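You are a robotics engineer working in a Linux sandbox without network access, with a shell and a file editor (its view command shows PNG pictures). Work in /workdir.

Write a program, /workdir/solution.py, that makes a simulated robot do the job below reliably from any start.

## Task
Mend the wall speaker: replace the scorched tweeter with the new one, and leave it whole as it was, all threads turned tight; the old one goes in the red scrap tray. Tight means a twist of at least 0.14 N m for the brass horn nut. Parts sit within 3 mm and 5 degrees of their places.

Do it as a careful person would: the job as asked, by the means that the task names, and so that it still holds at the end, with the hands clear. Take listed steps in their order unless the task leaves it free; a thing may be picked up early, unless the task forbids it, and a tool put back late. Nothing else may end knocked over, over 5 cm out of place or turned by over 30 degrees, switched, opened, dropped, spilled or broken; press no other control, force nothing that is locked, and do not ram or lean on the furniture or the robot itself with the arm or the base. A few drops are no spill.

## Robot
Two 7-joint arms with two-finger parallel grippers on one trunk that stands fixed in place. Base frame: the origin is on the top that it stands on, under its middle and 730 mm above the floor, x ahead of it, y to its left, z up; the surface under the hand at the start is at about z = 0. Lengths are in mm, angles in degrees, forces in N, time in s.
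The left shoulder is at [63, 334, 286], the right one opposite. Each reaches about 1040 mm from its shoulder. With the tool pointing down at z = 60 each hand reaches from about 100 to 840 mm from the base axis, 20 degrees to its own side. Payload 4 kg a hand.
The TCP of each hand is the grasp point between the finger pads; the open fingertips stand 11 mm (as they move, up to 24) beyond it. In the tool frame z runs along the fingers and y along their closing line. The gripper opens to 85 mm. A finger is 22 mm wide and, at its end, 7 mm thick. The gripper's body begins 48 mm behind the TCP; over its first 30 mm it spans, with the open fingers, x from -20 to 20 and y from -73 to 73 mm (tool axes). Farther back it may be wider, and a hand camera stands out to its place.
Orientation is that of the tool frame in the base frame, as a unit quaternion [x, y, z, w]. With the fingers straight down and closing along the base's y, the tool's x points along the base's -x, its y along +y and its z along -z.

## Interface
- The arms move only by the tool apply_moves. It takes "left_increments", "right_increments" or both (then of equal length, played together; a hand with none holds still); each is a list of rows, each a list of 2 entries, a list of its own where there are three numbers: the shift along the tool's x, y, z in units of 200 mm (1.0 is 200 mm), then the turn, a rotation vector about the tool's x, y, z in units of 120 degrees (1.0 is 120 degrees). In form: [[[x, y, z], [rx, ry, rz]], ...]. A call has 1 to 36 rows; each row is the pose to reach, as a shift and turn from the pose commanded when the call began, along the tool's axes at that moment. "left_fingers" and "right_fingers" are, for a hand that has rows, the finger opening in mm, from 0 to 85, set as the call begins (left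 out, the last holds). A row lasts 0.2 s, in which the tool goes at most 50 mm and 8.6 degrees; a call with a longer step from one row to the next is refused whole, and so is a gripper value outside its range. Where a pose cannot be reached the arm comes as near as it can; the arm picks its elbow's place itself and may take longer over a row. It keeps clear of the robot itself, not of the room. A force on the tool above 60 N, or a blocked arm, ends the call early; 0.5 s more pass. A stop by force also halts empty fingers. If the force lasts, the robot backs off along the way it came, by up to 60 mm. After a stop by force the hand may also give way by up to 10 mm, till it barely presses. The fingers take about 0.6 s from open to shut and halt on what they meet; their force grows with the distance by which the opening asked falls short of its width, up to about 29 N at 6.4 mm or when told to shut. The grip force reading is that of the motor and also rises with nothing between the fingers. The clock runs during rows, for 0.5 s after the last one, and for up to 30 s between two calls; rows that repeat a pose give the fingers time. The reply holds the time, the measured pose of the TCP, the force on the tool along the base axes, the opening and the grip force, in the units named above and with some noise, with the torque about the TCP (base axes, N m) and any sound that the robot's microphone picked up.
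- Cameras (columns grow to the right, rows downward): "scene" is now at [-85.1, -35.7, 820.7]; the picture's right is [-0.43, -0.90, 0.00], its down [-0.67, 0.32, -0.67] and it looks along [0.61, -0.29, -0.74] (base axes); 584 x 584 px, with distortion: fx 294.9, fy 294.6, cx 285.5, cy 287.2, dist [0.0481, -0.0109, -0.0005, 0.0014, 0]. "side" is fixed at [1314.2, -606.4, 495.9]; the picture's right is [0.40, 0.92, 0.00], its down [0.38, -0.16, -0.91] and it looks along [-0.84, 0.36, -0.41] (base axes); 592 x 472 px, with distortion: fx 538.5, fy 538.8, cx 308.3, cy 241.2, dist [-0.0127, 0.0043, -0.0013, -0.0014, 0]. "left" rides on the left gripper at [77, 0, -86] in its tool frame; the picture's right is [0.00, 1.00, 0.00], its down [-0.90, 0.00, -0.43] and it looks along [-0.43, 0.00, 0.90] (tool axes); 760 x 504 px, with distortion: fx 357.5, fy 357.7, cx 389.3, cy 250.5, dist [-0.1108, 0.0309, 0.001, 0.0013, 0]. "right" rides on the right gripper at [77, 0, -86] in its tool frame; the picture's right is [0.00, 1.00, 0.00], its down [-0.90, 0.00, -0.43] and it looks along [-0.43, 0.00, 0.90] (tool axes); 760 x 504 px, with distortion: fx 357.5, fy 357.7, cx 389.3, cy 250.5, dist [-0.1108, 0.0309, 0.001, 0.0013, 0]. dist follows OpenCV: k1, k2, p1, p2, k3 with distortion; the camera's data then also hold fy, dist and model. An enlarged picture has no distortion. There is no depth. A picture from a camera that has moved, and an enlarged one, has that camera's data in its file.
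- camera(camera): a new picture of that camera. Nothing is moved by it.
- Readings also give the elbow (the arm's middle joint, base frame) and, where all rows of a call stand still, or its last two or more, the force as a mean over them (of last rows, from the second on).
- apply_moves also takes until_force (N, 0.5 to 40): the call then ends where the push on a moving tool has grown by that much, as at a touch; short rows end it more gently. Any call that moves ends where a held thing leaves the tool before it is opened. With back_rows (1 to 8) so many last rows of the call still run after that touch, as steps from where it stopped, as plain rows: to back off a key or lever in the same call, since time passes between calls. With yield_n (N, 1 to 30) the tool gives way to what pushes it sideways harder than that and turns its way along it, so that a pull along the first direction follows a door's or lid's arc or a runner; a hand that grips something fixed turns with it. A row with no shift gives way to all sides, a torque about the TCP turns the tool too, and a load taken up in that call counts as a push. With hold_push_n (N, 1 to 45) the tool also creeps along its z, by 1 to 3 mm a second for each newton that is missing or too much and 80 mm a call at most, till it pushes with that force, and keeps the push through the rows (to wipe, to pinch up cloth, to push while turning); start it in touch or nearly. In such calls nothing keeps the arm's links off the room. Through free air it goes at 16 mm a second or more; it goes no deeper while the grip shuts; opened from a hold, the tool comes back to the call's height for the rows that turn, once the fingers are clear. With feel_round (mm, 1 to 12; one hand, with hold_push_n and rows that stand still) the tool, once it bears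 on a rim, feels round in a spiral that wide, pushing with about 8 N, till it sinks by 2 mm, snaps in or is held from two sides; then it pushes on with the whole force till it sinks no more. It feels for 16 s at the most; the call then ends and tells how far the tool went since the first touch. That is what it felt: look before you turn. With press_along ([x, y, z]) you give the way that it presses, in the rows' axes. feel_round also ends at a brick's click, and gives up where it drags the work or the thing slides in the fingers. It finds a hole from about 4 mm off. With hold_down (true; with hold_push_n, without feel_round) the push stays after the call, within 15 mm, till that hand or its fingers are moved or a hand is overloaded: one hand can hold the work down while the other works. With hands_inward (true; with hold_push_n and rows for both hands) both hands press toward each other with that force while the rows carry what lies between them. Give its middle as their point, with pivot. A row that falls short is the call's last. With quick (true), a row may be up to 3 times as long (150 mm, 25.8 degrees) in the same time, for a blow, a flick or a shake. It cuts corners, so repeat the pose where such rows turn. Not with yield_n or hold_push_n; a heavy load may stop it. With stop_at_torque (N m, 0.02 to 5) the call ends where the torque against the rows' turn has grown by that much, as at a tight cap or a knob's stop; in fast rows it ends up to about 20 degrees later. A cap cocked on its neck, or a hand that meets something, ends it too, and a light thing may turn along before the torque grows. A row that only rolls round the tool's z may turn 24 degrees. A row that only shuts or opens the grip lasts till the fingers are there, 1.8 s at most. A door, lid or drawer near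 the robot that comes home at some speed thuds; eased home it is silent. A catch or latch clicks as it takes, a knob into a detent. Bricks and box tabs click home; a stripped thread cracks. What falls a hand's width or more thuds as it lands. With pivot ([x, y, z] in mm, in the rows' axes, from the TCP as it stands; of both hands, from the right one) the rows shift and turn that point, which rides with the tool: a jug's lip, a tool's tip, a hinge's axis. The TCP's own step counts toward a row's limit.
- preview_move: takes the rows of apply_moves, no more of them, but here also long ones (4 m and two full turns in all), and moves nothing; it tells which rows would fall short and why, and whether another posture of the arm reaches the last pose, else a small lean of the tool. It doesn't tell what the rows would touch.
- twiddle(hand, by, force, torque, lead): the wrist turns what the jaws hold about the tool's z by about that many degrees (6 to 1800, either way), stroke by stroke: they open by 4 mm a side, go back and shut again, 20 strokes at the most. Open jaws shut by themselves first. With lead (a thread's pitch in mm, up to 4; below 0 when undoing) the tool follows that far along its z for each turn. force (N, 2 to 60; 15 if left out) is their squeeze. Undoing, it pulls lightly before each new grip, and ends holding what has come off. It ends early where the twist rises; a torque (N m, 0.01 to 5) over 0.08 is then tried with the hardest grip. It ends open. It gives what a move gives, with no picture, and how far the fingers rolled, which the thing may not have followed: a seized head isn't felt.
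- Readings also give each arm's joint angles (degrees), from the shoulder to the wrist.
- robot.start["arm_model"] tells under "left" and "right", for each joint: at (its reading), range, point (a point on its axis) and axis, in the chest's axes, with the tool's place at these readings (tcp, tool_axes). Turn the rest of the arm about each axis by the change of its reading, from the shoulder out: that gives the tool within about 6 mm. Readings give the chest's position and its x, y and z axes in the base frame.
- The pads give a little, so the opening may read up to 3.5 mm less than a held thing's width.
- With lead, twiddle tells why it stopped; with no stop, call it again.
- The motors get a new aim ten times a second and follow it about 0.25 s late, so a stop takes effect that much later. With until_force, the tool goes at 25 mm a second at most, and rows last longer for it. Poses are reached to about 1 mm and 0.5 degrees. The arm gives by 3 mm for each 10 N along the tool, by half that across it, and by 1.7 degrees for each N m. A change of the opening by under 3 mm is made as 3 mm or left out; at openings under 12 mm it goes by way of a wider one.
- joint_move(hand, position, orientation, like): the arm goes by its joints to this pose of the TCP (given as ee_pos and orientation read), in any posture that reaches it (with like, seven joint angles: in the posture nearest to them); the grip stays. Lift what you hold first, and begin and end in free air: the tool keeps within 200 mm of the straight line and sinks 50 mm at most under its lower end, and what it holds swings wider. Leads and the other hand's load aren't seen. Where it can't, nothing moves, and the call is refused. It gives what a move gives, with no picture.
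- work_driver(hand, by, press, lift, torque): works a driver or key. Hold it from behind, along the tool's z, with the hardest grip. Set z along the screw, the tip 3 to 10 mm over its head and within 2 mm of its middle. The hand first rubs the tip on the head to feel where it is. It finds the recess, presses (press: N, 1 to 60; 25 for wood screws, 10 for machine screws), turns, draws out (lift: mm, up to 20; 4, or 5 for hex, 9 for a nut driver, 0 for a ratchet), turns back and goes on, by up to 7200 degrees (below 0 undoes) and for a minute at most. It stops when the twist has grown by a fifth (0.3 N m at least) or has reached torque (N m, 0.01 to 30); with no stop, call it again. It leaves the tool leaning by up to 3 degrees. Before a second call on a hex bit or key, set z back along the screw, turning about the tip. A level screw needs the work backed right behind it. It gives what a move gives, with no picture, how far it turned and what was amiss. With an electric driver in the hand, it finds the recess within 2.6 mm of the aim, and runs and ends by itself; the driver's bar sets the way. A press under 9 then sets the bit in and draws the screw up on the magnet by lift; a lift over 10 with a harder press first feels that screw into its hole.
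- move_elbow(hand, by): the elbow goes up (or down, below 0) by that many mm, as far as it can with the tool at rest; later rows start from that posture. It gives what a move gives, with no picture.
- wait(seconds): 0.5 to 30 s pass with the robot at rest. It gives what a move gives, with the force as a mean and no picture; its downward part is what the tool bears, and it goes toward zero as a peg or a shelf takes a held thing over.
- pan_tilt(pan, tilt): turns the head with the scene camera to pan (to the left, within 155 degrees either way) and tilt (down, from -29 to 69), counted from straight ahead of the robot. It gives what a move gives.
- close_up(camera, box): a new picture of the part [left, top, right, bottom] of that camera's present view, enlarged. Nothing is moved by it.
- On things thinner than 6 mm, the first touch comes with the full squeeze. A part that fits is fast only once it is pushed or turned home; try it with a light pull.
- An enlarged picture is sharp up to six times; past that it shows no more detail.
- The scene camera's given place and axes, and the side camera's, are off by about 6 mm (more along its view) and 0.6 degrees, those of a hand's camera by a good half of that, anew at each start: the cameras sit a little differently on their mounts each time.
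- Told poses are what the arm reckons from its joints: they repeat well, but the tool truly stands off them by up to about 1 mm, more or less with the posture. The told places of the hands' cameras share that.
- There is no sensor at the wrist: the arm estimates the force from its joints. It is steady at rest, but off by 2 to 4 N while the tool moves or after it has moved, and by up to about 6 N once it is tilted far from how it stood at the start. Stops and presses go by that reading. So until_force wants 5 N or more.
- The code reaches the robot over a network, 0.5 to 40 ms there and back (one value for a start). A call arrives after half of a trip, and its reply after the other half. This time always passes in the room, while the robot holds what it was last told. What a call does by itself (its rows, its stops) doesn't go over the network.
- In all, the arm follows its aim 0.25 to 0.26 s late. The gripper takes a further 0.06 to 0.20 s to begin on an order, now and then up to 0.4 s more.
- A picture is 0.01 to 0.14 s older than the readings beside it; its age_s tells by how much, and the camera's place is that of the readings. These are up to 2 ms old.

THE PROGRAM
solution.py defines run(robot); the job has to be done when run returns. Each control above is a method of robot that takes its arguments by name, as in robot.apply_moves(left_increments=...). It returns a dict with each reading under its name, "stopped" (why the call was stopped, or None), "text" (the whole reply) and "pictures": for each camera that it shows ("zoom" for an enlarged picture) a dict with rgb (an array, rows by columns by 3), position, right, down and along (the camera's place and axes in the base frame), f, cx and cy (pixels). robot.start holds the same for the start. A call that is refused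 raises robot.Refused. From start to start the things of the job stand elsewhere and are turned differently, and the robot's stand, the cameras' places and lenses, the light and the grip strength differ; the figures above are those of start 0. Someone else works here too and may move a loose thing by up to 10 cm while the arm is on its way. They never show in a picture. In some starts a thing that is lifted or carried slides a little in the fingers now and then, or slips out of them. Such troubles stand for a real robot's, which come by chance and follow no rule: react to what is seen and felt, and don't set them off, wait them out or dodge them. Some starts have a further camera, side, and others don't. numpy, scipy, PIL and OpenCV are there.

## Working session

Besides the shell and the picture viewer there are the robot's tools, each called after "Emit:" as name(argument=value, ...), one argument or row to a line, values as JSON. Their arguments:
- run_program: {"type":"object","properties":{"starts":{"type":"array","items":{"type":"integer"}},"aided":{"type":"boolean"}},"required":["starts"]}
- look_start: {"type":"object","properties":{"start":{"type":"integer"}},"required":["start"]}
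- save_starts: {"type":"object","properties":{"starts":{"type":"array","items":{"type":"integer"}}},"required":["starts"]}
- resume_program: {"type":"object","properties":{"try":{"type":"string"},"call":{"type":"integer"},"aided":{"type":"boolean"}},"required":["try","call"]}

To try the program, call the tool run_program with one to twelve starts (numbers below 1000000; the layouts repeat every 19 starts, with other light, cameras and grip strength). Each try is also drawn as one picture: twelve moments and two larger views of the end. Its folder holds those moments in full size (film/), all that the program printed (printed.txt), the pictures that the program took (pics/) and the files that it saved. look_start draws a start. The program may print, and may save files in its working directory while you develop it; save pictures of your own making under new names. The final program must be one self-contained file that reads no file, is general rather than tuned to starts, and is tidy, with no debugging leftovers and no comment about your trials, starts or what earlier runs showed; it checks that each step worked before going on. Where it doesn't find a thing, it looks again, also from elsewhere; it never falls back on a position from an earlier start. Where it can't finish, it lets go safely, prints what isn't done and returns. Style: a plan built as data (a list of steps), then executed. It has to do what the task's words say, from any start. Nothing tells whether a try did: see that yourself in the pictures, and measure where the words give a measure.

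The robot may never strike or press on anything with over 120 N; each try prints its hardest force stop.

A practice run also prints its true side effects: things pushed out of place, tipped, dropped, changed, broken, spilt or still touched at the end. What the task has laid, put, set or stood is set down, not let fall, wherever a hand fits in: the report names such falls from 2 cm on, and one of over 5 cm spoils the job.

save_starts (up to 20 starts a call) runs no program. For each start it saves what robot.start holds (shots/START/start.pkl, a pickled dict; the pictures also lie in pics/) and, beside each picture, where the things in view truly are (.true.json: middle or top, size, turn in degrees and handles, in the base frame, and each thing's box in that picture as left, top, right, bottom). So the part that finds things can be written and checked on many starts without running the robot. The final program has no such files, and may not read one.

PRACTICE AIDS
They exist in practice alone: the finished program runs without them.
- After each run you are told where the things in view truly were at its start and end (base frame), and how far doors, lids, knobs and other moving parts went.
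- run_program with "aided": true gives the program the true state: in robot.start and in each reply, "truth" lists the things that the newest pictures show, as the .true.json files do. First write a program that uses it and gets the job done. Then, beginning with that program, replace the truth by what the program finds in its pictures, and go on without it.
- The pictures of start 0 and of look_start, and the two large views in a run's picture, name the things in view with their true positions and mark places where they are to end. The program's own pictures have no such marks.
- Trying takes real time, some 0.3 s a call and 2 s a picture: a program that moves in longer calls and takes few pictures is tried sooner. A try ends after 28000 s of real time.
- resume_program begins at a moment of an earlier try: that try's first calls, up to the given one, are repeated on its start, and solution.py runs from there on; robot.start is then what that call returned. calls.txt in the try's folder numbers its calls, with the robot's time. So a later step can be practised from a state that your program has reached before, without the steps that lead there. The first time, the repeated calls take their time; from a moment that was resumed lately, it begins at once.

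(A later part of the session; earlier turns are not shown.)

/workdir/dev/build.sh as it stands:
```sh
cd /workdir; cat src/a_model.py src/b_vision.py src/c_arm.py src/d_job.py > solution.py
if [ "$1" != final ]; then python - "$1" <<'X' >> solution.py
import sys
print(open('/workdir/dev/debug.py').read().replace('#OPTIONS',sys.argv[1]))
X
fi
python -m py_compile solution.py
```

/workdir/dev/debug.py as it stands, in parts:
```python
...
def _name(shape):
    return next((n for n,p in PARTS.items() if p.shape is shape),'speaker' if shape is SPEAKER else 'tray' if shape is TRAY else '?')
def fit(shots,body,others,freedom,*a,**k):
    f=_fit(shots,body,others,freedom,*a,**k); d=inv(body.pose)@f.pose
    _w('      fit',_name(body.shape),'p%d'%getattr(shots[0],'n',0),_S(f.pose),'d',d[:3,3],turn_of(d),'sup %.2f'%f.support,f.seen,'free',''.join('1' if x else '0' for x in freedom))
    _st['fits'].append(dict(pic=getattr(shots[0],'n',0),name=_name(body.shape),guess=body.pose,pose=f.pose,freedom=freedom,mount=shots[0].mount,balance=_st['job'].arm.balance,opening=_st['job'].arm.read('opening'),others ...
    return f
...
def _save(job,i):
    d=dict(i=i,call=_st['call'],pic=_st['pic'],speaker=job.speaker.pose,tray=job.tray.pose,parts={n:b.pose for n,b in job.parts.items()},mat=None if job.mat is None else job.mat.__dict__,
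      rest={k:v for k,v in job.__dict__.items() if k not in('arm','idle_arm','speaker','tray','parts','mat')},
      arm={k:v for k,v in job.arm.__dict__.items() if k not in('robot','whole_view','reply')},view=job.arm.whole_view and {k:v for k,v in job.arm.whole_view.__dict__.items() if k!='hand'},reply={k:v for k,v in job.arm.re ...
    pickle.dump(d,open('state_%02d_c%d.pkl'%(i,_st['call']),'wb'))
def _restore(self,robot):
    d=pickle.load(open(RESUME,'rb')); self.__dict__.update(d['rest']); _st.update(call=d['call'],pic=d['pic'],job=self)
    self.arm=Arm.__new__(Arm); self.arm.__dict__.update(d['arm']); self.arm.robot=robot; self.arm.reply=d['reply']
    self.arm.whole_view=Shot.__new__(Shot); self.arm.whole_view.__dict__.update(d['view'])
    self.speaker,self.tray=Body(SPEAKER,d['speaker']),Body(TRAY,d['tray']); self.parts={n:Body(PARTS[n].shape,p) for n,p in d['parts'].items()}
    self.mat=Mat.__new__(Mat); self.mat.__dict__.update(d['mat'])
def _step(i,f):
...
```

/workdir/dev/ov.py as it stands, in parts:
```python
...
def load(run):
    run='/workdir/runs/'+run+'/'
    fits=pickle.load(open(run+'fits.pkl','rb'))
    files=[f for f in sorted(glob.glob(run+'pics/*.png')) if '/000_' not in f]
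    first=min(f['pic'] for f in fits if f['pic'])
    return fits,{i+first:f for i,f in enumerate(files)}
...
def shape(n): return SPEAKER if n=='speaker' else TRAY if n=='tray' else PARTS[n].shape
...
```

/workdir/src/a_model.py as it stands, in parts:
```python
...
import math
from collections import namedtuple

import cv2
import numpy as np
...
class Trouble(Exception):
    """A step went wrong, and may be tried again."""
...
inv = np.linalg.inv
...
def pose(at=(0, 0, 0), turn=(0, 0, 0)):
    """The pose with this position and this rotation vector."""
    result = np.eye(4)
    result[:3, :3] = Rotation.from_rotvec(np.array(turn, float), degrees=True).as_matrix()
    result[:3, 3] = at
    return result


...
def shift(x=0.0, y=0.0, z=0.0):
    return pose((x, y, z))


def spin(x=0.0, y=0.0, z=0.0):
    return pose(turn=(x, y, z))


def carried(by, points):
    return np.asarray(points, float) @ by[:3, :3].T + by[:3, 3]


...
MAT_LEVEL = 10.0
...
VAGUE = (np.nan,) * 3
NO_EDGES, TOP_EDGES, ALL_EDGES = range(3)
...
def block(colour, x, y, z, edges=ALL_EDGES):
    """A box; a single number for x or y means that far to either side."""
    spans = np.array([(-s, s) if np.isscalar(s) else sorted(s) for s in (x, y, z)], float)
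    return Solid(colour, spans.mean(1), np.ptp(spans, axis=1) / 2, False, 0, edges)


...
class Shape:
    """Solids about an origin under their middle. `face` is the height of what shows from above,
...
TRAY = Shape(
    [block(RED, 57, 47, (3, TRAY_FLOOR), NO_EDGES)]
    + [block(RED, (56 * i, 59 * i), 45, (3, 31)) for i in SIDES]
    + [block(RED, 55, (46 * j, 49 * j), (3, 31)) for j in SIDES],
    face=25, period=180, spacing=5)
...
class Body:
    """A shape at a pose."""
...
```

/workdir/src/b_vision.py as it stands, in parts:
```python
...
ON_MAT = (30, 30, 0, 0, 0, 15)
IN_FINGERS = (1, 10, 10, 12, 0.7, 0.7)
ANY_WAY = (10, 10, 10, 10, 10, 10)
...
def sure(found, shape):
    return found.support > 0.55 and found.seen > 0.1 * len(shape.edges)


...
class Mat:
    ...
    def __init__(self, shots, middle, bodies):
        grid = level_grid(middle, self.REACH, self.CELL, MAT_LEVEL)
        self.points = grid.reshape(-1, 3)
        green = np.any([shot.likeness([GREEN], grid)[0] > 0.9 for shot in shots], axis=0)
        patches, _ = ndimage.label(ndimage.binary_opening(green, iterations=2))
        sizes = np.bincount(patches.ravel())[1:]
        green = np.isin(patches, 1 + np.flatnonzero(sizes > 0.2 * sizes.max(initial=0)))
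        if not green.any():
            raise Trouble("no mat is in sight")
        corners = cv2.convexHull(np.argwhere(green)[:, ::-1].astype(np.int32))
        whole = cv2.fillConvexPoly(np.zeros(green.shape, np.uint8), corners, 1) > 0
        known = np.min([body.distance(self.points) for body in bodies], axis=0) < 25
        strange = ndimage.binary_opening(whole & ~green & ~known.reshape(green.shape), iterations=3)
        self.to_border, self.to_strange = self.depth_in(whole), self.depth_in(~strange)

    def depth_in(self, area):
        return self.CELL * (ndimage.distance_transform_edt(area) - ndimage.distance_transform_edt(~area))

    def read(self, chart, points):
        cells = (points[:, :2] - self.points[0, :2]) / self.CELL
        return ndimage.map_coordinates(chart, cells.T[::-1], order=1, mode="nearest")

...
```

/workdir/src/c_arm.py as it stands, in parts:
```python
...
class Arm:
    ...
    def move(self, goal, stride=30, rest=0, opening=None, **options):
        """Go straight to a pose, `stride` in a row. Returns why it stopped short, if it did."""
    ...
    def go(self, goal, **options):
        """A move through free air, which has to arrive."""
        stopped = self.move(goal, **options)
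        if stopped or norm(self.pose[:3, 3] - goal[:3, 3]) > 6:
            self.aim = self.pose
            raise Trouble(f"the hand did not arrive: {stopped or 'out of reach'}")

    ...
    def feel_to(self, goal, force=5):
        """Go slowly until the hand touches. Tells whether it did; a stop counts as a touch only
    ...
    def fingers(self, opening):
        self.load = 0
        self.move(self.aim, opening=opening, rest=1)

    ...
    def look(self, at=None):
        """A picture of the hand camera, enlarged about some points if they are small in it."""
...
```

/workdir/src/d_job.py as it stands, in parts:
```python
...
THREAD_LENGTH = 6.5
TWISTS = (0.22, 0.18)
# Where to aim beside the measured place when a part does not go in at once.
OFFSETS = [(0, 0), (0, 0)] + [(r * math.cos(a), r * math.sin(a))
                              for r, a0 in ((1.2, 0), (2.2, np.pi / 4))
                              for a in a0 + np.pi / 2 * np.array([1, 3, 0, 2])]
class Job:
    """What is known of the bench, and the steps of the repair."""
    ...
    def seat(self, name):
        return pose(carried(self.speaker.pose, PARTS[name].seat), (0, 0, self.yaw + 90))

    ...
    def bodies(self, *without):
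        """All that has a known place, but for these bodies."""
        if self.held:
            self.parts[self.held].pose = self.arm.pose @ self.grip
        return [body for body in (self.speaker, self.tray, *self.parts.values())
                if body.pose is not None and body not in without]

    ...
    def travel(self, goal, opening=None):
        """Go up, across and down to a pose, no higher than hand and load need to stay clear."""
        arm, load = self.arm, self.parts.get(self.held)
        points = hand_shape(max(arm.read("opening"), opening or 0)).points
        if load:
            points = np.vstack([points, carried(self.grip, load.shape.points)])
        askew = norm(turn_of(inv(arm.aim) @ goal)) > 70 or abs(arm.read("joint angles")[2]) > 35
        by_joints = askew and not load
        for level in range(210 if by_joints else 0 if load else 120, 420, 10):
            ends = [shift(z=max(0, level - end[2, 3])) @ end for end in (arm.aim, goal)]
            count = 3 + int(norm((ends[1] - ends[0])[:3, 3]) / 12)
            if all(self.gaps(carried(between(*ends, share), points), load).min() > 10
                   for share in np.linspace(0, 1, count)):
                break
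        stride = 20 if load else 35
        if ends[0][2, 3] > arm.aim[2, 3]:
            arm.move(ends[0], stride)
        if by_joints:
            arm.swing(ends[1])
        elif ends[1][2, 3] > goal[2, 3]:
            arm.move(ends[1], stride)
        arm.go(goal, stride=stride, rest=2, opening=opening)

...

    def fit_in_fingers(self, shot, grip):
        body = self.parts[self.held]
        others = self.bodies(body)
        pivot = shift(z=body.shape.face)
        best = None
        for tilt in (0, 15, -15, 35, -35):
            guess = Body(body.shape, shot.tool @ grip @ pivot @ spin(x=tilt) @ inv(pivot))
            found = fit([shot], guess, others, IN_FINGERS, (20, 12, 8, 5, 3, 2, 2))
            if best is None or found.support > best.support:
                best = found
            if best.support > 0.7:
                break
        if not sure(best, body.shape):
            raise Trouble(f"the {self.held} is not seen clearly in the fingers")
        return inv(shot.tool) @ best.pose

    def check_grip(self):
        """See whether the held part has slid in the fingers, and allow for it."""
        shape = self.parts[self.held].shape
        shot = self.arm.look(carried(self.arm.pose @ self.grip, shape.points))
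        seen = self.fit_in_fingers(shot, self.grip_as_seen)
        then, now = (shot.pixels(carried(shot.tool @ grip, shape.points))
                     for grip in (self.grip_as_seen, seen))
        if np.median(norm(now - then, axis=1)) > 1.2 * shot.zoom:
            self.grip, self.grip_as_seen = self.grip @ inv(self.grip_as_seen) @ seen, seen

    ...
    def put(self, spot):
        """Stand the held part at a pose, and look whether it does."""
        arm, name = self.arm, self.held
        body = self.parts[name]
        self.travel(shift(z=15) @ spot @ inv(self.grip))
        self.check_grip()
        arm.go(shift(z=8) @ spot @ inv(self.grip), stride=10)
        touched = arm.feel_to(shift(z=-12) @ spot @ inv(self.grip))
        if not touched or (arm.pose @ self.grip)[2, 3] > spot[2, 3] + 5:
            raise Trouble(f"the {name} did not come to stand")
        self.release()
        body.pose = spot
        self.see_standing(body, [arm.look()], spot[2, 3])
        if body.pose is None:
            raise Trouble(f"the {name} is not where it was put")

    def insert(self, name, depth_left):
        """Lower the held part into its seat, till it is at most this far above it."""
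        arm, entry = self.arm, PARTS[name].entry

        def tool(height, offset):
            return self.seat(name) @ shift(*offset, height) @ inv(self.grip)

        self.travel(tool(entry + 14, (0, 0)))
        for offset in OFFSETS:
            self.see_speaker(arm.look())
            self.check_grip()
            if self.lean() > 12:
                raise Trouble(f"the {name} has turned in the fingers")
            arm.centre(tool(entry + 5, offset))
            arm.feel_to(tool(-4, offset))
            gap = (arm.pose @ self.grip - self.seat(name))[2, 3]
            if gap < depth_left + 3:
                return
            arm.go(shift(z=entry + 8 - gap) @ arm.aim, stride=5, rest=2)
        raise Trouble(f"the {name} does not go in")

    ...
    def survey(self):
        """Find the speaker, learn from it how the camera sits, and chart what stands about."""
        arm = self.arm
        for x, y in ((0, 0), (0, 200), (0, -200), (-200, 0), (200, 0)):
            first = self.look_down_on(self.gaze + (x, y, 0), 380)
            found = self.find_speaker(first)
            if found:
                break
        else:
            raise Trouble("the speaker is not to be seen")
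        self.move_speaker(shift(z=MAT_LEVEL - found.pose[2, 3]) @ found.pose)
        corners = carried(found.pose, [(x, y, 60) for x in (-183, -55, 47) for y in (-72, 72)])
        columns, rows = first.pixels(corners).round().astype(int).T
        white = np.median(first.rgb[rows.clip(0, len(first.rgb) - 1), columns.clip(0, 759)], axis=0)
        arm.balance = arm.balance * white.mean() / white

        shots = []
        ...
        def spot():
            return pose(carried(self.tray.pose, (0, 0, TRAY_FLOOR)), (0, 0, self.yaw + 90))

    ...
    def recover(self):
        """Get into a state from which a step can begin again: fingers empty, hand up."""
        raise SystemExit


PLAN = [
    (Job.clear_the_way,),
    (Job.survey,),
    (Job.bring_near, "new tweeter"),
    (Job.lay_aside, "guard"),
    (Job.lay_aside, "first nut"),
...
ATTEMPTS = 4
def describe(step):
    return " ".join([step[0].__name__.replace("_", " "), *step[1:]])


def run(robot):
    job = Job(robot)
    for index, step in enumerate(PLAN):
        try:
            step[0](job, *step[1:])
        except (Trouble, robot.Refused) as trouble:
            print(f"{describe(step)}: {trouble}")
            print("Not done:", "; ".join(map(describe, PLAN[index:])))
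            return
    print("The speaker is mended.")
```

View /workdir/pics/ov.png

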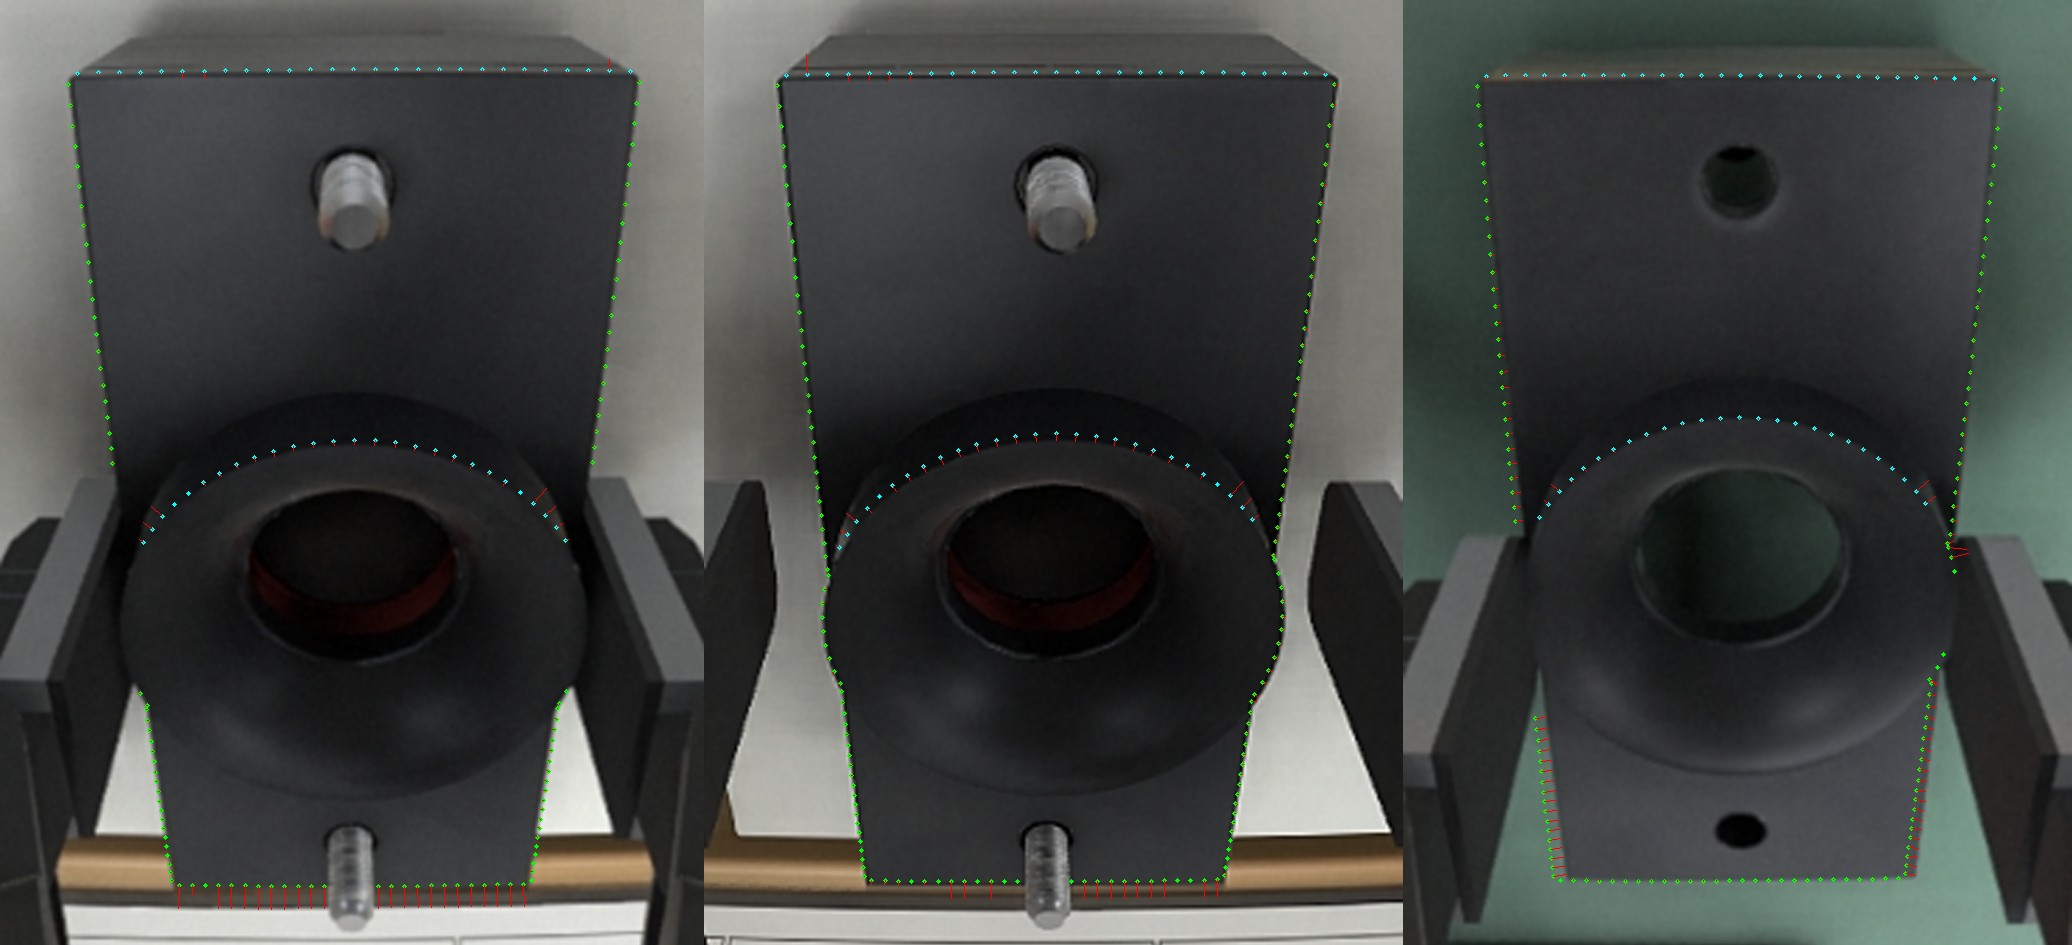

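```bash
cd /workdir && python - <<'E'
p='src/b_vision.py'; s=open(p).read()
s=s.replace("IN_FINGERS = (1, 10, 10, 12, 0.7, 0.7)","IN_FINGERS = (1, 10, 10, 12, 0, 1.5)")
s=s.replace('''        self.to_border, self.to_strange = self.depth_in(whole), self.depth_in(~strange)
''','''        self.to_border, self.to_strange = self.depth_in(whole), self.depth_in(~strange)
        self.clutter = []
        for rim in cv2.findContours(strange.astype(np.uint8), cv2.RETR_EXTERNAL, cv2.CHAIN_APPROX_NONE)[0]:
            at, size, yaw = cv2.minAreaRect(grid[rim[:, 0, 1], rim[:, 0, 0], :2].astype(np.float32))
            patch = Shape([block(VAGUE, size[0] / 2, size[1] / 2, (-1, 0), NO_EDGES)])
            self.clutter.append(Body(patch, pose((*at, MAT_LEVEL), (0, 0, yaw))))
''')
open(p,'w').write(s)

p='src/d_job.py'; s=open(p).read()
a=s.index('    def fit_in_fingers'); b=s.index('    def check_grip')
s=s[:a]+'''    def fit_in_fingers(self, shot, grip):
        """The held part's pose in the tool frame; it may have slid and swung between the pads."""
        body = self.parts[self.held]
        others = self.bodies(body) + self.mat.clutter
        pivot = shift(z=body.shape.face)
        best = None
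        for tilt, slide in product((0, 12, -12, 30, -30), (0, 7, 14)):
            guess = shift(z=-slide) @ shot.tool @ grip @ pivot @ spin(x=tilt) @ inv(pivot)
            found = fit([shot], Body(body.shape, guess), others, IN_FINGERS, (14, 9, 5, 3, 2, 2))
            if best is None or found.support > best.support:
                best = found
            if best.support > 0.78:
                break
        if not sure(best, body.shape):
            raise Trouble(f"the {self.held} is not seen clearly in the fingers")
        return inv(shot.tool) @ best.pose

'''+s[b:]
s=s.replace('''        body = self.parts[self.held]
        others = self.bodies(body)
        shot = self.arm.look(body.points)
''','''        body = self.parts[self.held]
        others = self.bodies(body) + self.mat.clutter
        shot = self.arm.look(body.points)
''')
s=s.replace('''            points = np.vstack([points, carried(self.grip, load.shape.points)])
''','''            cargo = carried(self.grip, load.shape.points)
            points = np.vstack([points, cargo, cargo - SLACK * arm.aim[2, :3]])
''')
s=s.replace('''TWISTS = (0.22, 0.18)
''','''TWISTS = (0.22, 0.18)
# Room under a carried part, in case it slides in the fingers.
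SLACK = 10
''')
s=s.replace('''        self.travel(shift(z=15) @ spot @ inv(self.grip))
        self.check_grip()
        arm.go(shift(z=8) @ spot @ inv(self.grip), stride=10)
        touched = arm.feel_to(shift(z=-12) @ spot @ inv(self.grip))
        if not touched or (arm.pose @ self.grip)[2, 3] > spot[2, 3] + 5:
            raise Trouble(f"the {name} did not come to stand")
''','''        self.travel(shift(z=SLACK + 12) @ spot @ inv(self.grip))
        self.check_grip()
        arm.go(shift(z=SLACK + 5) @ spot @ inv(self.grip), stride=10)
        touched = arm.feel_to(shift(z=-12) @ spot @ inv(self.grip))
        if touched and (arm.pose @ self.grip)[2, 3] > spot[2, 3] + 4:
            self.check_grip()
        if not touched or (arm.pose @ self.grip)[2, 3] > spot[2, 3] + 6:
            raise Trouble(f"the {name} did not come to stand")
''')
s=s.replace("self.travel(tool(entry + 14, (0, 0)))","self.travel(tool(entry + SLACK + 12, (0, 0)))")
s=s.replace('''            gap = (arm.pose @ self.grip - self.seat(name))[2, 3]
            if gap < depth_left + 3:
                return
            arm.go(shift(z=entry + 8 - gap) @ arm.aim, stride=5, rest=2)
''','''            if gap() > depth_left + 3:
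                self.check_grip()
            if gap() < depth_left + 3:
                return
            arm.go(shift(z=entry + 8 - gap()) @ arm.aim, stride=5, rest=2)
''')
s=s.replace('''            return self.seat(name) @ shift(*offset, height) @ inv(self.grip)

''','''            return self.seat(name) @ shift(*offset, height) @ inv(self.grip)

        def gap():
            return (arm.pose @ self.grip - self.seat(name))[2, 3]

''')
s=s.replace('''        raise SystemExit
''','''        arm = self.arm
        arm.load = 0
        if self.held and arm.read("opening") < 8:
            self.parts[self.held].pose, self.held = None, None
        arm.move(shift(z=60) @ arm.aim, stride=10)
        arm.look()
''')
a=s.index('def run(robot)')
s=s[:a]+'''def carry_out(job, step, robot):
    """Try a step till it has worked; tells whether it has."""
    for _ in range(ATTEMPTS):
        try:
            step[0](job, *step[1:])
            return True
        except (Trouble, robot.Refused) as trouble:
            print(f"{describe(step)}: {trouble}")
            job.recover()
    return False


def run(robot):
    job = Job(robot)
    for index, step in enumerate(PLAN):
        if not carry_out(job, step, robot):
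            print("Not done:", "; ".join(map(describe, PLAN[index:])))
            return
    print("The speaker is mended.")
'''
open(p,'w').write(s)
p='src/a_model.py'; s=open(p).read()
s=s.replace("from collections import namedtuple\n","from collections import namedtuple\nfrom itertools import product\n")
open(p,'w').write(s)
p='dev/debug.py'; s=open(p).read()
s=s.replace("'tray' if shape is TRAY else '?')","'tray' if shape is TRAY else '?')")
s=s.replace("others=[(_name(o.shape),o.pose) for o in others]","others=[(_name(o.shape),o.pose) for o in others if _name(o.shape)!='?']")
s=s.replace("mat=None if job.mat is None else job.mat.__dict__,","mat=None if job.mat is None else {**job.mat.__dict__,'clutter':[(b.shape.solids[0].half,b.pose) for b in job.mat.clutter]},")
s=s.replace("self.mat.__dict__.update(d['mat'])","self.mat.__dict__.update(d['mat']); self.mat.clutter=[Body(Shape([block(VAGUE,h[0],h[1],(-1,0),NO_EDGES)]),p) for h,p in self.mat.clutter]")
open(p,'w').write(s)
E
python dev/park.py 0 2 5 11 8 3| cut -c1-220; sh dev/build.sh "PLAN[:]=[PLAN[i] for i in (0,1,2,3,14,3,14,15)]; ATTEMPTS=2"
```

```text
0 | new t t10 y-15 (84,-143,0) 2.9s | guard t0 y0 (306,-98,0) 3.1s | first t0 y0 (0,-118,0) 0.2s | secon t0 y0 (118,49,0) 0.8s | horn  t0 y0 (202,-113,0) 6.3s | space t0 y0 (143,-24,0) 0.7s
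   again [(0, 0, 78), (0, 0, 45.5), (45, 0, 45.5), (0, 0, 78), (0, 0, 76), (0, 0, 76)]
2 | new t t40 y-60 (74,-143,-90) 6.5s | guard t0 y0 (306,-98,0) 3.2s | first t0 y0 (0,-118,0) 0.2s | secon t0 y0 (118,49,0) 0.9s | horn  t0 y0 (202,-113,0) 6.3s | space t0 y0 (143,-24,0) 0.7s
   again [(0, 0, 78), (0, 0, 45.5), (45, 0, 45.5), (0, 0, 78), (0, 0, 76), (0, 0, 76)]
5 | new t t5 y15 (64,-143,0) 1.5s | guard t0 y0 (306,-98,0) 3.1s | first t0 y0 (-9,-118,0) 0.2s | secon t0 y0 (118,49,0) 0.9s | horn  t0 y0 (202,-113,0) 6.4s | space t0 y0 (143,-24,0) 0.6s
   again [(0, 0, 78), (0, 0, 45.5), (45, 0, 45.5), (0, 0, 78), (0, 0, 76), (0, 0, 76)]
11 | new t t20 y-60 (84,-123,-89) 7.5s | guard t0 y0 (306,-98,0) 3.4s | first t0 y0 (0,-118,0) 0.2s | secon t0 y0 (118,49,0) 0.9s | horn  t0 y0 (202,-113,0) 6.9s | space t0 y0 (143,-24,0) 0.6s
   again [(0, 0, 78), (0, 0, 45.5), (45, 0, 45.5), (0, 0, 78), (0, 0, 76), (0, 0, 76)]
8 | new t t15 y-60 (84,-123,-90) 7.2s | guard t0 y0 (306,-98,0) 3.2s | first t0 y0 (0,-118,0) 0.2s | secon t0 y0 (118,49,0) 1.0s | horn  t0 y0 (202,-113,0) 6.5s | space t0 y0 (143,-24,0) 0.6s
   again [(0, 0, 78), (0, 0, 45.5), (45, 0, 45.5), (0, 0, 78), (0, 0, 76), (0, 0, 76)]
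3 | new t t10 y-90 (84,-123,-90) 7.0s | guard t0 y0 (306,-98,0) 3.2s | first t0 y0 (0,-118,0) 0.2s | secon t0 y0 (118,49,0) 0.8s | horn  t0 y0 (202,-113,0) 6.6s | space t0 y0 (143,-24,0) 0.6s
   again [(0, 0, 78), (0, 0, 45.5), (45, 0, 45.5), (0, 0, 78), (0, 0, 76), (0, 0, 76)]
```

Emit:
run_program(
  starts=[1,3,4,5,6,7,8,9,10,11,12,13],
)

```text
start 1: the program ran to its end; ended at 158 s after 64 calls; force stops 0; side effects: none; picture: runs/019_start1/film.png
truly, at the start (base frame, mm): new tweeter middle [898.0, -623.0, 29.0], turned -169.0 degrees; tweeter spacer ring middle [615.0, -406.0, 88.0], turned 135.0 degrees; horn plate middle [615.0, -406.0, 90.0], turned 135.0 degrees; brass horn nut middle [649.0, -372.0, 110.0], turned 135.0 degrees; brass horn nut middle [581.0, -440.0, 110.0], turned 135.0 degrees; tweeter guard middle [615.0, -406.0, 98.0], turned 135.0 degrees; scorched tweeter middle [615.0, -406.0, 73.0], turned 135.0 degrees; horn scrap top [408.0, -271.0, 14.0], turned 135.0 degrees; speaker leaflet middle [466.0, -595.0, 173.0], turned 135.0 degrees; repair work board middle [581.0, -479.0, 20.0], turned 135.0 degrees; red scrap tray middle [408.0, -271.0, 25.0], turned 135.0 degrees; wall speaker middle [663.0, -454.0, 61.0], turned 135.0 degrees
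truly, at the end (base frame, mm): new tweeter middle [664.0, -252.0, 29.0], turned 160.0 degrees; tweeter spacer ring middle [615.0, -406.0, 88.0], turned 135.0 degrees; horn plate middle [615.0, -406.0, 90.0], turned 135.0 degrees; brass horn nut middle [649.0, -372.0, 110.0], turned 135.0 degrees; brass horn nut middle [581.0, -440.0, 110.0], turned 135.0 degrees; tweeter guard middle [466.0, -129.0, 46.0], turned 136.0 degrees; scorched tweeter middle [615.0, -406.0, 73.0], turned 135.0 degrees; horn scrap top [408.0, -271.0, 14.0], turned 135.0 degrees; red scrap tray middle [408.0, -271.0, 25.0], turned 135.0 degrees; wall speaker middle [663.0, -454.0, 61.0], turned 135.0 degrees; repair work board middle [581.0, -479.0, 20.0], turned 135.0 degrees; speaker leaflet middle [466.0, -595.0, 173.0], turned 135.0 degrees; clip microphone box middle [444.0, 484.0, 16.0], turned 49.0 degrees
lay aside guard: the part has slipped from the fingers
lay aside guard: the guard is not seen clearly in the fingers
Not done: lay aside guard; fit part guard; lay aside guard; fit part guard; withdraw
real s 190

start 3: the program ran to its end; ended at 37 s after 12 calls; force stops 0; side effects: none; picture: runs/019_start3/film.png
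truly, at the start (base frame, mm): new tweeter middle [764.0, -603.0, 29.0], turned 23.0 degrees; tweeter spacer ring middle [614.0, -407.0, 88.0], turned 135.0 degrees; horn plate middle [614.0, -407.0, 90.0], turned 135.0 degrees; brass horn nut middle [648.0, -373.0, 110.0], turned 135.0 degrees; brass horn nut middle [581.0, -441.0, 110.0], turned 135.0 degrees; tweeter guard middle [614.0, -407.0, 98.0], turned 135.0 degrees; scorched tweeter middle [614.0, -407.0, 73.0], turned 135.0 degrees; horn scrap top [408.0, -271.0, 14.0], turned 135.0 degrees; speaker leaflet middle [465.0, -595.0, 173.0], turned 135.0 degrees; red scrap tray middle [408.0, -271.0, 25.0], turned 135.0 degrees; repair work board middle [581.0, -479.0, 20.0], turned 135.0 degrees; wall speaker middle [663.0, -455.0, 61.0], turned 135.0 degrees
truly, at the end (base frame, mm): new tweeter middle [764.0, -603.0, 29.0], turned 23.0 degrees; tweeter spacer ring middle [614.0, -407.0, 88.0], turned 135.0 degrees; horn plate middle [614.0, -407.0, 90.0], turned 135.0 degrees; brass horn nut middle [648.0, -373.0, 110.0], turned 135.0 degrees; brass horn nut middle [581.0, -441.0, 110.0], turned 135.0 degrees; tweeter guard middle [614.0, -407.0, 98.0], turned 135.0 degrees; scorched tweeter middle [614.0, -407.0, 73.0], turned 135.0 degrees; horn scrap top [408.0, -271.0, 14.0], turned 135.0 degrees; wall speaker middle [663.0, -455.0, 61.0], turned 135.0 degrees; red scrap tray middle [408.0, -271.0, 25.0], turned 135.0 degrees; clip microphone box middle [444.0, 484.0, 16.0], turned 49.0 degrees; speaker leaflet middle [465.0, -595.0, 173.0], turned 135.0 degrees
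survey: the hand did not arrive: out of reach
survey: the hand did not arrive: out of reach
Not done: survey; bring near new tweeter; lay aside guard; fit part guard; lay aside guard; fit part guard; withdraw
real s 33

start 4: the program ran to its end; ended at 116 s after 45 calls; force stops 0; side effects: none; picture: runs/019_start4/film.png
truly, at the start (base frame, mm): new tweeter middle [879.0, -543.0, 29.0], turned 100.0 degrees; tweeter spacer ring middle [615.0, -406.0, 88.0], turned 135.0 degrees; horn plate middle [615.0, -406.0, 90.0], turned 135.0 degrees; brass horn nut middle [649.0, -372.0, 110.0], turned 135.0 degrees; brass horn nut middle [581.0, -440.0, 110.0], turned 135.0 degrees; tweeter guard middle [615.0, -406.0, 98.0], turned 135.0 degrees; scorched tweeter middle [615.0, -406.0, 73.0], turned 135.0 degrees; horn scrap top [408.0, -271.0, 14.0], turned 135.0 degrees; speaker leaflet middle [466.0, -595.0, 173.0], turned 135.0 degrees; repair work board middle [581.0, -479.0, 20.0], turned 135.0 degrees; red scrap tray middle [408.0, -271.0, 25.0], turned 135.0 degrees; wall speaker middle [663.0, -454.0, 61.0], turned 135.0 degrees
truly, at the end (base frame, mm): new tweeter middle [845.0, -550.0, 35.0], turned 103.0 degrees; tweeter spacer ring middle [615.0, -406.0, 88.0], turned 135.0 degrees; horn plate middle [615.0, -406.0, 90.0], turned 135.0 degrees; brass horn nut middle [649.0, -372.0, 110.0], turned 135.0 degrees; brass horn nut middle [581.0, -440.0, 110.0], turned 135.0 degrees; tweeter guard middle [615.0, -406.0, 98.0], turned 135.0 degrees; scorched tweeter middle [615.0, -406.0, 73.0], turned 135.0 degrees; horn scrap top [408.0, -271.0, 14.0], turned 135.0 degrees; wall speaker middle [663.0, -454.0, 61.0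], turned 135.0 degrees; speaker leaflet middle [466.0, -595.0, 173.0], turned 135.0 degrees; red scrap tray middle [408.0, -271.0, 25.0], turned 135.0 degrees; repair work board middle [581.0, -479.0, 20.0], turned 135.0 degrees; clip microphone box middle [444.0, 484.0, 16.0], turned 49.0 degrees
bring near new tweeter: the part has slipped from the fingers
bring near new tweeter: the new tweeter is not to be seen
Not done: bring near new tweeter; lay aside guard; fit part guard; lay aside guard; fit part guard; withdraw
real s 147

start 5: the program ran to its end; ended at 227 s after 140 calls; force stops 0; side effects: none; picture: runs/019_start5/film.png
truly, at the start (base frame, mm): new tweeter middle [754.0, -341.0, 29.0], turned -160.0 degrees; tweeter spacer ring middle [615.0, -406.0, 88.0], turned 135.0 degrees; horn plate middle [615.0, -406.0, 90.0], turned 135.0 degrees; brass horn nut middle [649.0, -372.0, 110.0], turned 135.0 degrees; brass horn nut middle [581.0, -440.0, 110.0], turned 135.0 degrees; tweeter guard middle [615.0, -406.0, 98.0], turned 135.0 degrees; scorched tweeter middle [615.0, -406.0, 73.0], turned 135.0 degrees; horn scrap top [408.0, -271.0, 14.0], turned 135.0 degrees; red scrap tray middle [408.0, -271.0, 25.0], turned 135.0 degrees; speaker leaflet middle [466.0, -595.0, 173.0], turned 135.0 degrees; repair work board middle [581.0, -479.0, 20.0], turned 135.0 degrees
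truly, at the end (base frame, mm): new tweeter middle [671.0, -259.0, 29.0], turned -175.0 degrees; tweeter spacer ring middle [615.0, -406.0, 88.0], turned 135.0 degrees; horn plate middle [615.0, -406.0, 90.0], turned 135.0 degrees; brass horn nut middle [649.0, -372.0, 110.0], turned 135.0 degrees; brass horn nut middle [581.0, -440.0, 110.0], turned 135.0 degrees; tweeter guard middle [615.0, -406.0, 99.0], turned 135.0 degrees; scorched tweeter middle [615.0, -406.0, 73.0], turned 135.0 degrees; horn scrap top [408.0, -271.0, 14.0], turned 135.0 degrees; wall speaker middle [663.0, -454.0, 61.0], turned 135.0 degrees; speaker leaflet middle [466.0, -595.0, 173.0], turned 135.0 degrees; repair work board middle [581.0, -479.0, 20.0], turned 135.0 degrees; red scrap tray middle [408.0, -271.0, 25.0], turned 135.0 degrees; clip microphone box middle [444.0, 484.0, 16.0], turned 49.0 degrees
The speaker is mended.
real s 233

start 6: the program ran to its end; ended at 241 s after 136 calls; force stops 0; side effects: none; picture: runs/019_start6/film.png
truly, at the start (base frame, mm): new tweeter middle [926.0, -560.0, 29.0], turned 151.0 degrees; tweeter spacer ring middle [615.0, -406.0, 88.0], turned 135.0 degrees; horn plate middle [615.0, -406.0, 90.0], turned 135.0 degrees; brass horn nut middle [649.0, -372.0, 110.0], turned 135.0 degrees; brass horn nut middle [581.0, -440.0, 110.0], turned 135.0 degrees; tweeter guard middle [615.0, -406.0, 98.0], turned 135.0 degrees; scorched tweeter middle [615.0, -406.0, 73.0], turned 135.0 degrees; horn scrap top [408.0, -271.0, 14.0], turned 135.0 degrees; speaker leaflet middle [466.0, -595.0, 173.0], turned 135.0 degrees; repair work board middle [581.0, -479.0, 20.0], turned 135.0 degrees; red scrap tray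 middle [408.0, -271.0, 25.0], turned 135.0 degrees; wall speaker middle [663.0, -454.0, 61.0], turned 135.0 degrees
truly, at the end (base frame, mm): new tweeter middle [665.0, -252.0, 29.0], turned 121.0 degrees; tweeter spacer ring middle [615.0, -406.0, 88.0], turned 135.0 degrees; horn plate middle [615.0, -406.0, 90.0], turned 135.0 degrees; brass horn nut middle [649.0, -372.0, 110.0], turned 135.0 degrees; brass horn nut middle [581.0, -440.0, 110.0], turned 135.0 degrees; tweeter guard middle [615.0, -406.0, 99.0], turned 135.0 degrees; scorched tweeter middle [615.0, -406.0, 73.0], turned 135.0 degrees; horn scrap top [408.0, -271.0, 14.0], turned 135.0 degrees; wall speaker middle [663.0, -454.0, 61.0], turned 135.0 degrees; speaker leaflet middle [466.0, -595.0, 173.0], turned 135.0 degrees; repair work board middle [581.0, -479.0, 20.0], turned 135.0 degrees; red scrap tray middle [408.0, -271.0, 25.0], turned 135.0 degrees; clip microphone box middle [444.0, 484.0, 16.0], turned 49.0 degrees
The speaker is mended.
real s 264

start 7: the program ran to its end; ended at 236 s after 135 calls; force stops 0; side effects: none; picture: runs/019_start7/film.png
truly, at the start (base frame, mm): new tweeter middle [926.0, -563.0, 29.0], turned 63.0 degrees; tweeter spacer ring middle [615.0, -406.0, 88.0], turned 135.0 degrees; horn plate middle [615.0, -406.0, 90.0], turned 135.0 degrees; brass horn nut middle [649.0, -372.0, 110.0], turned 135.0 degrees; brass horn nut middle [581.0, -440.0, 110.0], turned 135.0 degrees; tweeter guard middle [615.0, -406.0, 98.0], turned 135.0 degrees; scorched tweeter middle [615.0, -406.0, 73.0], turned 135.0 degrees; horn scrap top [408.0, -271.0, 14.0], turned 135.0 degrees; speaker leaflet middle [466.0, -595.0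, 173.0], turned 135.0 degrees; repair work board middle [581.0, -479.0, 20.0], turned 135.0 degrees; wall speaker middle [663.0, -454.0, 61.0], turned 135.0 degrees; red scrap tray middle [408.0, -271.0, 25.0], turned 135.0 degrees
truly, at the end (base frame, mm): new tweeter middle [664.0, -252.0, 29.0], turned 18.0 degrees; tweeter spacer ring middle [615.0, -406.0, 88.0], turned 135.0 degrees; horn plate middle [615.0, -406.0, 90.0], turned 135.0 degrees; brass horn nut middle [649.0, -372.0, 110.0], turned 135.0 degrees; brass horn nut middle [581.0, -440.0, 110.0], turned 135.0 degrees; tweeter guard middle [615.0, -406.0, 99.0], turned 135.0 degrees; scorched tweeter middle [615.0, -406.0, 73.0], turned 135.0 degrees; horn scrap top [408.0, -271.0, 14.0], turned 135.0 degrees; wall speaker middle [663.0, -454.0, 61.0], turned 135.0 degrees; speaker leaflet middle [466.0, -595.0, 173.0], turned 135.0 degrees; repair work board middle [581.0, -479.0, 20.0], turned 135.0 degrees; red scrap tray middle [408.0, -271.0, 25.0], turned 135.0 degrees; clip microphone box middle [444.0, 484.0, 16.0], turned 49.0 degrees
The speaker is mended.
real s 256

start 8: the program ran to its end; ended at 241 s after 133 calls; force stops 0; side effects: none; picture: runs/019_start8/film.png
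truly, at the start (base frame, mm): new tweeter middle [780.0, -658.0, 29.0], turned 15.0 degrees; tweeter spacer ring middle [615.0, -406.0, 88.0], turned 135.0 degrees; horn plate middle [615.0, -406.0, 90.0], turned 135.0 degrees; brass horn nut middle [649.0, -372.0, 110.0], turned 135.0 degrees; brass horn nut middle [581.0, -440.0, 110.0], turned 135.0 degrees; tweeter guard middle [615.0, -406.0, 98.0], turned 135.0 degrees; scorched tweeter middle [615.0, -406.0, 73.0], turned 135.0 degrees; horn scrap top [408.0, -271.0, 14.0], turned 135.0 degrees; speaker leaflet middle [468.0, -590.0, 173.0], turned 137.0 degrees; repair work board middle [581.0, -479.0, 20.0], turned 135.0 degrees; red scrap tray middle [408.0, -271.0, 25.0], turned 135.0 degrees; wall speaker middle [663.0, -454.0, 61.0], turned 135.0 degrees
truly, at the end (base frame, mm): new tweeter middle [642.0, -259.0, 29.0], turned -17.0 degrees; tweeter spacer ring middle [615.0, -406.0, 88.0], turned 135.0 degrees; horn plate middle [615.0, -406.0, 90.0], turned 135.0 degrees; brass horn nut middle [649.0, -372.0, 110.0], turned 135.0 degrees; brass horn nut middle [581.0, -440.0, 110.0], turned 135.0 degrees; tweeter guard middle [615.0, -406.0, 99.0], turned 135.0 degrees; scorched tweeter middle [615.0, -406.0, 73.0], turned 135.0 degrees; horn scrap top [408.0, -271.0, 14.0], turned 135.0 degrees; wall speaker middle [663.0, -454.0, 61.0], turned 135.0 degrees; speaker leaflet middle [468.0, -590.0, 173.0], turned 137.0 degrees; repair work board middle [581.0, -479.0, 20.0], turned 135.0 degrees; red scrap tray middle [408.0, -271.0, 25.0], turned 135.0 degrees; clip microphone box middle [444.0, 484.0, 16.0], turned 49.0 degrees
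The speaker is mended.
real s 259

start 9: the program ran to its end; ended at 87 s after 30 calls; force stops 0; side effects: none; picture: runs/019_start9/film.png
truly, at the start (base frame, mm): new tweeter middle [834.0, -658.0, 29.0], turned -59.0 degrees; tweeter spacer ring middle [615.0, -406.0, 88.0], turned 135.0 degrees; horn plate middle [615.0, -406.0, 90.0], turned 135.0 degrees; brass horn nut middle [649.0, -372.0, 110.0], turned 135.0 degrees; brass horn nut middle [581.0, -440.0, 110.0], turned 135.0 degrees; tweeter guard middle [615.0, -406.0, 98.0], turned 135.0 degrees; scorched tweeter middle [615.0, -406.0, 73.0], turned 135.0 degrees; horn scrap top [408.0, -271.0, 14.0], turned 135.0 degrees; speaker leaflet middle [466.0, -595.0, 173.0], turned 135.0 degrees; repair work board middle [581.0, -479.0, 20.0], turned 135.0 degrees; red scrap tray middle [408.0, -271.0, 25.0], turned 135.0 degrees; wall speaker middle [663.0, -454.0, 61.0], turned 135.0 degrees
truly, at the end (base frame, mm): new tweeter middle [834.0, -658.0, 29.0], turned -59.0 degrees; tweeter spacer ring middle [615.0, -406.0, 88.0], turned 135.0 degrees; horn plate middle [615.0, -406.0, 90.0], turned 135.0 degrees; brass horn nut middle [649.0, -372.0, 110.0], turned 135.0 degrees; brass horn nut middle [581.0, -440.0, 110.0], turned 135.0 degrees; tweeter guard middle [615.0, -406.0, 98.0], turned 135.0 degrees; scorched tweeter middle [615.0, -406.0, 73.0], turned 135.0 degrees; horn scrap top [408.0, -271.0, 14.0], turned 135.0 degrees; speaker leaflet middle [466.0, -595.0, 173.0], turned 135.0 degrees; clip microphone box middle [444.0, 484.0, 16.0], turned 49.0 degrees; wall speaker middle [663.0, -454.0, 61.0], turned 135.0 degrees
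survey: the speaker is not to be seen
survey: the speaker is not to be seen
Not done: survey; bring near new tweeter; lay aside guard; fit part guard; lay aside guard; fit part guard; withdraw
real s 128

start 10: the program ran to its end; ended at 244 s after 135 calls; force stops 0; side effects: none; picture: runs/019_start10/film.png
truly, at the start (base frame, mm): new tweeter middle [837.0, -633.0, 29.0], turned -57.0 degrees; tweeter spacer ring middle [615.0, -406.0, 88.0], turned 135.0 degrees; horn plate middle [615.0, -406.0, 90.0], turned 135.0 degrees; brass horn nut middle [649.0, -372.0, 110.0], turned 135.0 degrees; brass horn nut middle [581.0, -440.0, 110.0], turned 135.0 degrees; tweeter guard middle [615.0, -406.0, 98.0], turned 135.0 degrees; scorched tweeter middle [615.0, -406.0, 73.0], turned 135.0 degrees; horn scrap top [408.0, -271.0, 14.0], turned 135.0 degrees; speaker leaflet middle [466.0, -595.0, 173.0], turned 135.0 degrees; repair work board middle [581.0, -479.0, 20.0], turned 135.0 degrees; red scrap tray middle [408.0, -271.0, 25.0], turned 135.0 degrees; wall speaker middle [663.0, -454.0, 61.0], turned 135.0 degrees
truly, at the end (base frame, mm): new tweeter middle [664.0, -252.0, 29.0], turned -103.0 degrees; tweeter spacer ring middle [615.0, -406.0, 88.0], turned 135.0 degrees; horn plate middle [615.0, -406.0, 90.0], turned 135.0 degrees; brass horn nut middle [649.0, -372.0, 110.0], turned 135.0 degrees; brass horn nut middle [581.0, -440.0, 110.0], turned 135.0 degrees; tweeter guard middle [615.0, -407.0, 99.0], turned 135.0 degrees; scorched tweeter middle [615.0, -406.0, 73.0], turned 135.0 degrees; horn scrap top [408.0, -271.0, 14.0], turned 135.0 degrees; wall speaker middle [663.0, -454.0, 61.0], turned 135.0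 degrees; speaker leaflet middle [466.0, -595.0, 173.0], turned 135.0 degrees; repair work board middle [581.0, -479.0, 20.0], turned 135.0 degrees; red scrap tray middle [408.0, -271.0, 25.0], turned 135.0 degrees; clip microphone box middle [444.0, 484.0, 16.0], turned 49.0 degrees
The speaker is mended.
real s 261

start 11: the program ran to its end; ended at 249 s after 143 calls; force stops 0; side effects: none; picture: runs/019_start11/film.png
truly, at the start (base frame, mm): new tweeter middle [784.0, -691.0, 29.0], turned 115.0 degrees; tweeter spacer ring middle [650.0, -442.0, 88.0], turned 135.0 degrees; horn plate middle [650.0, -442.0, 90.0], turned 135.0 degrees; brass horn nut middle [684.0, -408.0, 110.0], turned 135.0 degrees; brass horn nut middle [616.0, -476.0, 110.0], turned 135.0 degrees; tweeter guard middle [650.0, -442.0, 98.0], turned 135.0 degrees; scorched tweeter middle [650.0, -442.0, 73.0], turned 135.0 degrees; horn scrap top [443.0, -306.0, 14.0], turned 135.0 degrees; speaker leaflet middle [501.0, -630.0, 173.0], turned 135.0 degrees; repair work board middle [617.0, -515.0, 20.0], turned 135.0 degrees; red scrap tray middle [443.0, -306.0, 25.0], turned 135.0 degrees
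truly, at the end (base frame, mm): new tweeter middle [680.0, -295.0, 29.0], turned 86.0 degrees; tweeter spacer ring middle [650.0, -442.0, 88.0], turned 135.0 degrees; horn plate middle [650.0, -442.0, 90.0], turned 135.0 degrees; brass horn nut middle [684.0, -408.0, 110.0], turned 135.0 degrees; brass horn nut middle [616.0, -476.0, 110.0], turned 135.0 degrees; tweeter guard middle [650.0, -442.0, 99.0], turned 135.0 degrees; scorched tweeter middle [650.0, -442.0, 73.0], turned 135.0 degrees; horn scrap top [443.0, -306.0, 14.0], turned 135.0 degrees; wall speaker middle [698.0, -490.0, 61.0], turned 135.0 degrees; speaker leaflet middle [501.0, -630.0, 173.0], turned 135.0 degrees; repair work board middle [617.0, -515.0, 20.0], turned 135.0 degrees; red scrap tray middle [443.0, -306.0, 25.0], turned 135.0 degrees; clip microphone box middle [479.0, 448.0, 16.0], turned 49.0 degrees; direct box middle [409.0, 505.0, 18.0], turned 42.0 degrees
lay aside guard: the guard does not come away
The speaker is mended.
real s 269

start 12: the program ran to its end; ended at 275 s after 173 calls; force stops 0; side effects: none; picture: runs/019_start12/film.png
truly, at the start (base frame, mm): new tweeter middle [800.0, -575.0, 29.0], turned 91.0 degrees; tweeter spacer ring middle [615.0, -406.0, 88.0], turned 135.0 degrees; horn plate middle [615.0, -406.0, 90.0], turned 135.0 degrees; brass horn nut middle [649.0, -372.0, 110.0], turned 135.0 degrees; brass horn nut middle [581.0, -440.0, 110.0], turned 135.0 degrees; tweeter guard middle [615.0, -406.0, 98.0], turned 135.0 degrees; scorched tweeter middle [615.0, -406.0, 73.0], turned 135.0 degrees; horn scrap top [408.0, -271.0, 14.0], turned 135.0 degrees; speaker leaflet middle [466.0, -595.0, 173.0],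 turned 135.0 degrees; repair work board middle [581.0, -479.0, 20.0], turned 135.0 degrees; red scrap tray middle [408.0, -271.0, 25.0], turned 135.0 degrees; wall speaker middle [663.0, -454.0, 61.0], turned 135.0 degrees
truly, at the end (base frame, mm): new tweeter middle [642.0, -259.0, 29.0], turned 44.0 degrees; tweeter spacer ring middle [615.0, -406.0, 88.0], turned 135.0 degrees; horn plate middle [615.0, -406.0, 90.0], turned 135.0 degrees; brass horn nut middle [649.0, -372.0, 110.0], turned 135.0 degrees; brass horn nut middle [581.0, -440.0, 110.0], turned 135.0 degrees; tweeter guard middle [614.0, -407.0, 99.0], turned 135.0 degrees; scorched tweeter middle [615.0, -406.0, 73.0], turned 135.0 degrees; horn scrap top [408.0, -271.0, 14.0], turned 135.0 degrees; wall speaker middle [663.0, -454.0, 61.0], turned 135.0 degrees; speaker leaflet middle [466.0, -595.0, 173.0], turned 135.0 degrees; repair work board middle [581.0, -479.0, 20.0], turned 135.0 degrees; red scrap tray middle [408.0, -271.0, 25.0], turned 135.0 degrees; clip microphone box middle [444.0, 484.0, 16.0], turned 49.0 degrees
The speaker is mended.
real s 292

start 13: the program ran to its end; ended at 249 s after 138 calls; force stops 0; side effects: none; picture: runs/019_start13/film.png
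truly, at the start (base frame, mm): new tweeter middle [898.0, -559.0, 29.0], turned 179.0 degrees; tweeter spacer ring middle [615.0, -406.0, 88.0], turned 135.0 degrees; horn plate middle [615.0, -406.0, 90.0], turned 135.0 degrees; brass horn nut middle [649.0, -372.0, 110.0], turned 135.0 degrees; brass horn nut middle [581.0, -440.0, 110.0], turned 135.0 degrees; tweeter guard middle [615.0, -406.0, 98.0], turned 135.0 degrees; scorched tweeter middle [615.0, -406.0, 73.0], turned 135.0 degrees; horn scrap top [408.0, -271.0, 14.0], turned 135.0 degrees; speaker leaflet middle [466.0, -595.0, 173.0], turned 135.0 degrees; repair work board middle [581.0, -479.0, 20.0], turned 135.0 degrees; wall speaker middle [663.0, -454.0, 61.0], turned 135.0 degrees; red scrap tray middle [408.0, -271.0, 25.0], turned 135.0 degrees
truly, at the end (base frame, mm): new tweeter middle [664.0, -251.0, 29.0], turned 149.0 degrees; tweeter spacer ring middle [615.0, -406.0, 88.0], turned 135.0 degrees; horn plate middle [615.0, -406.0, 90.0], turned 135.0 degrees; brass horn nut middle [649.0, -372.0, 110.0], turned 135.0 degrees; brass horn nut middle [581.0, -440.0, 110.0], turned 135.0 degrees; tweeter guard middle [614.0, -406.0, 99.0], turned 135.0 degrees; scorched tweeter middle [615.0, -406.0, 73.0], turned 135.0 degrees; horn scrap top [408.0, -271.0, 14.0], turned 135.0 degrees; wall speaker middle [663.0, -454.0, 61.0], turned 135.0 degrees; speaker leaflet middle [466.0, -595.0, 173.0], turned 135.0 degrees; repair work board middle [581.0, -479.0, 20.0], turned 135.0 degrees; red scrap tray middle [408.0, -271.0, 25.0], turned 135.0 degrees; clip microphone box middle [444.0, 484.0, 16.0], turned 49.0 degrees
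The speaker is mended.
real s 263
```

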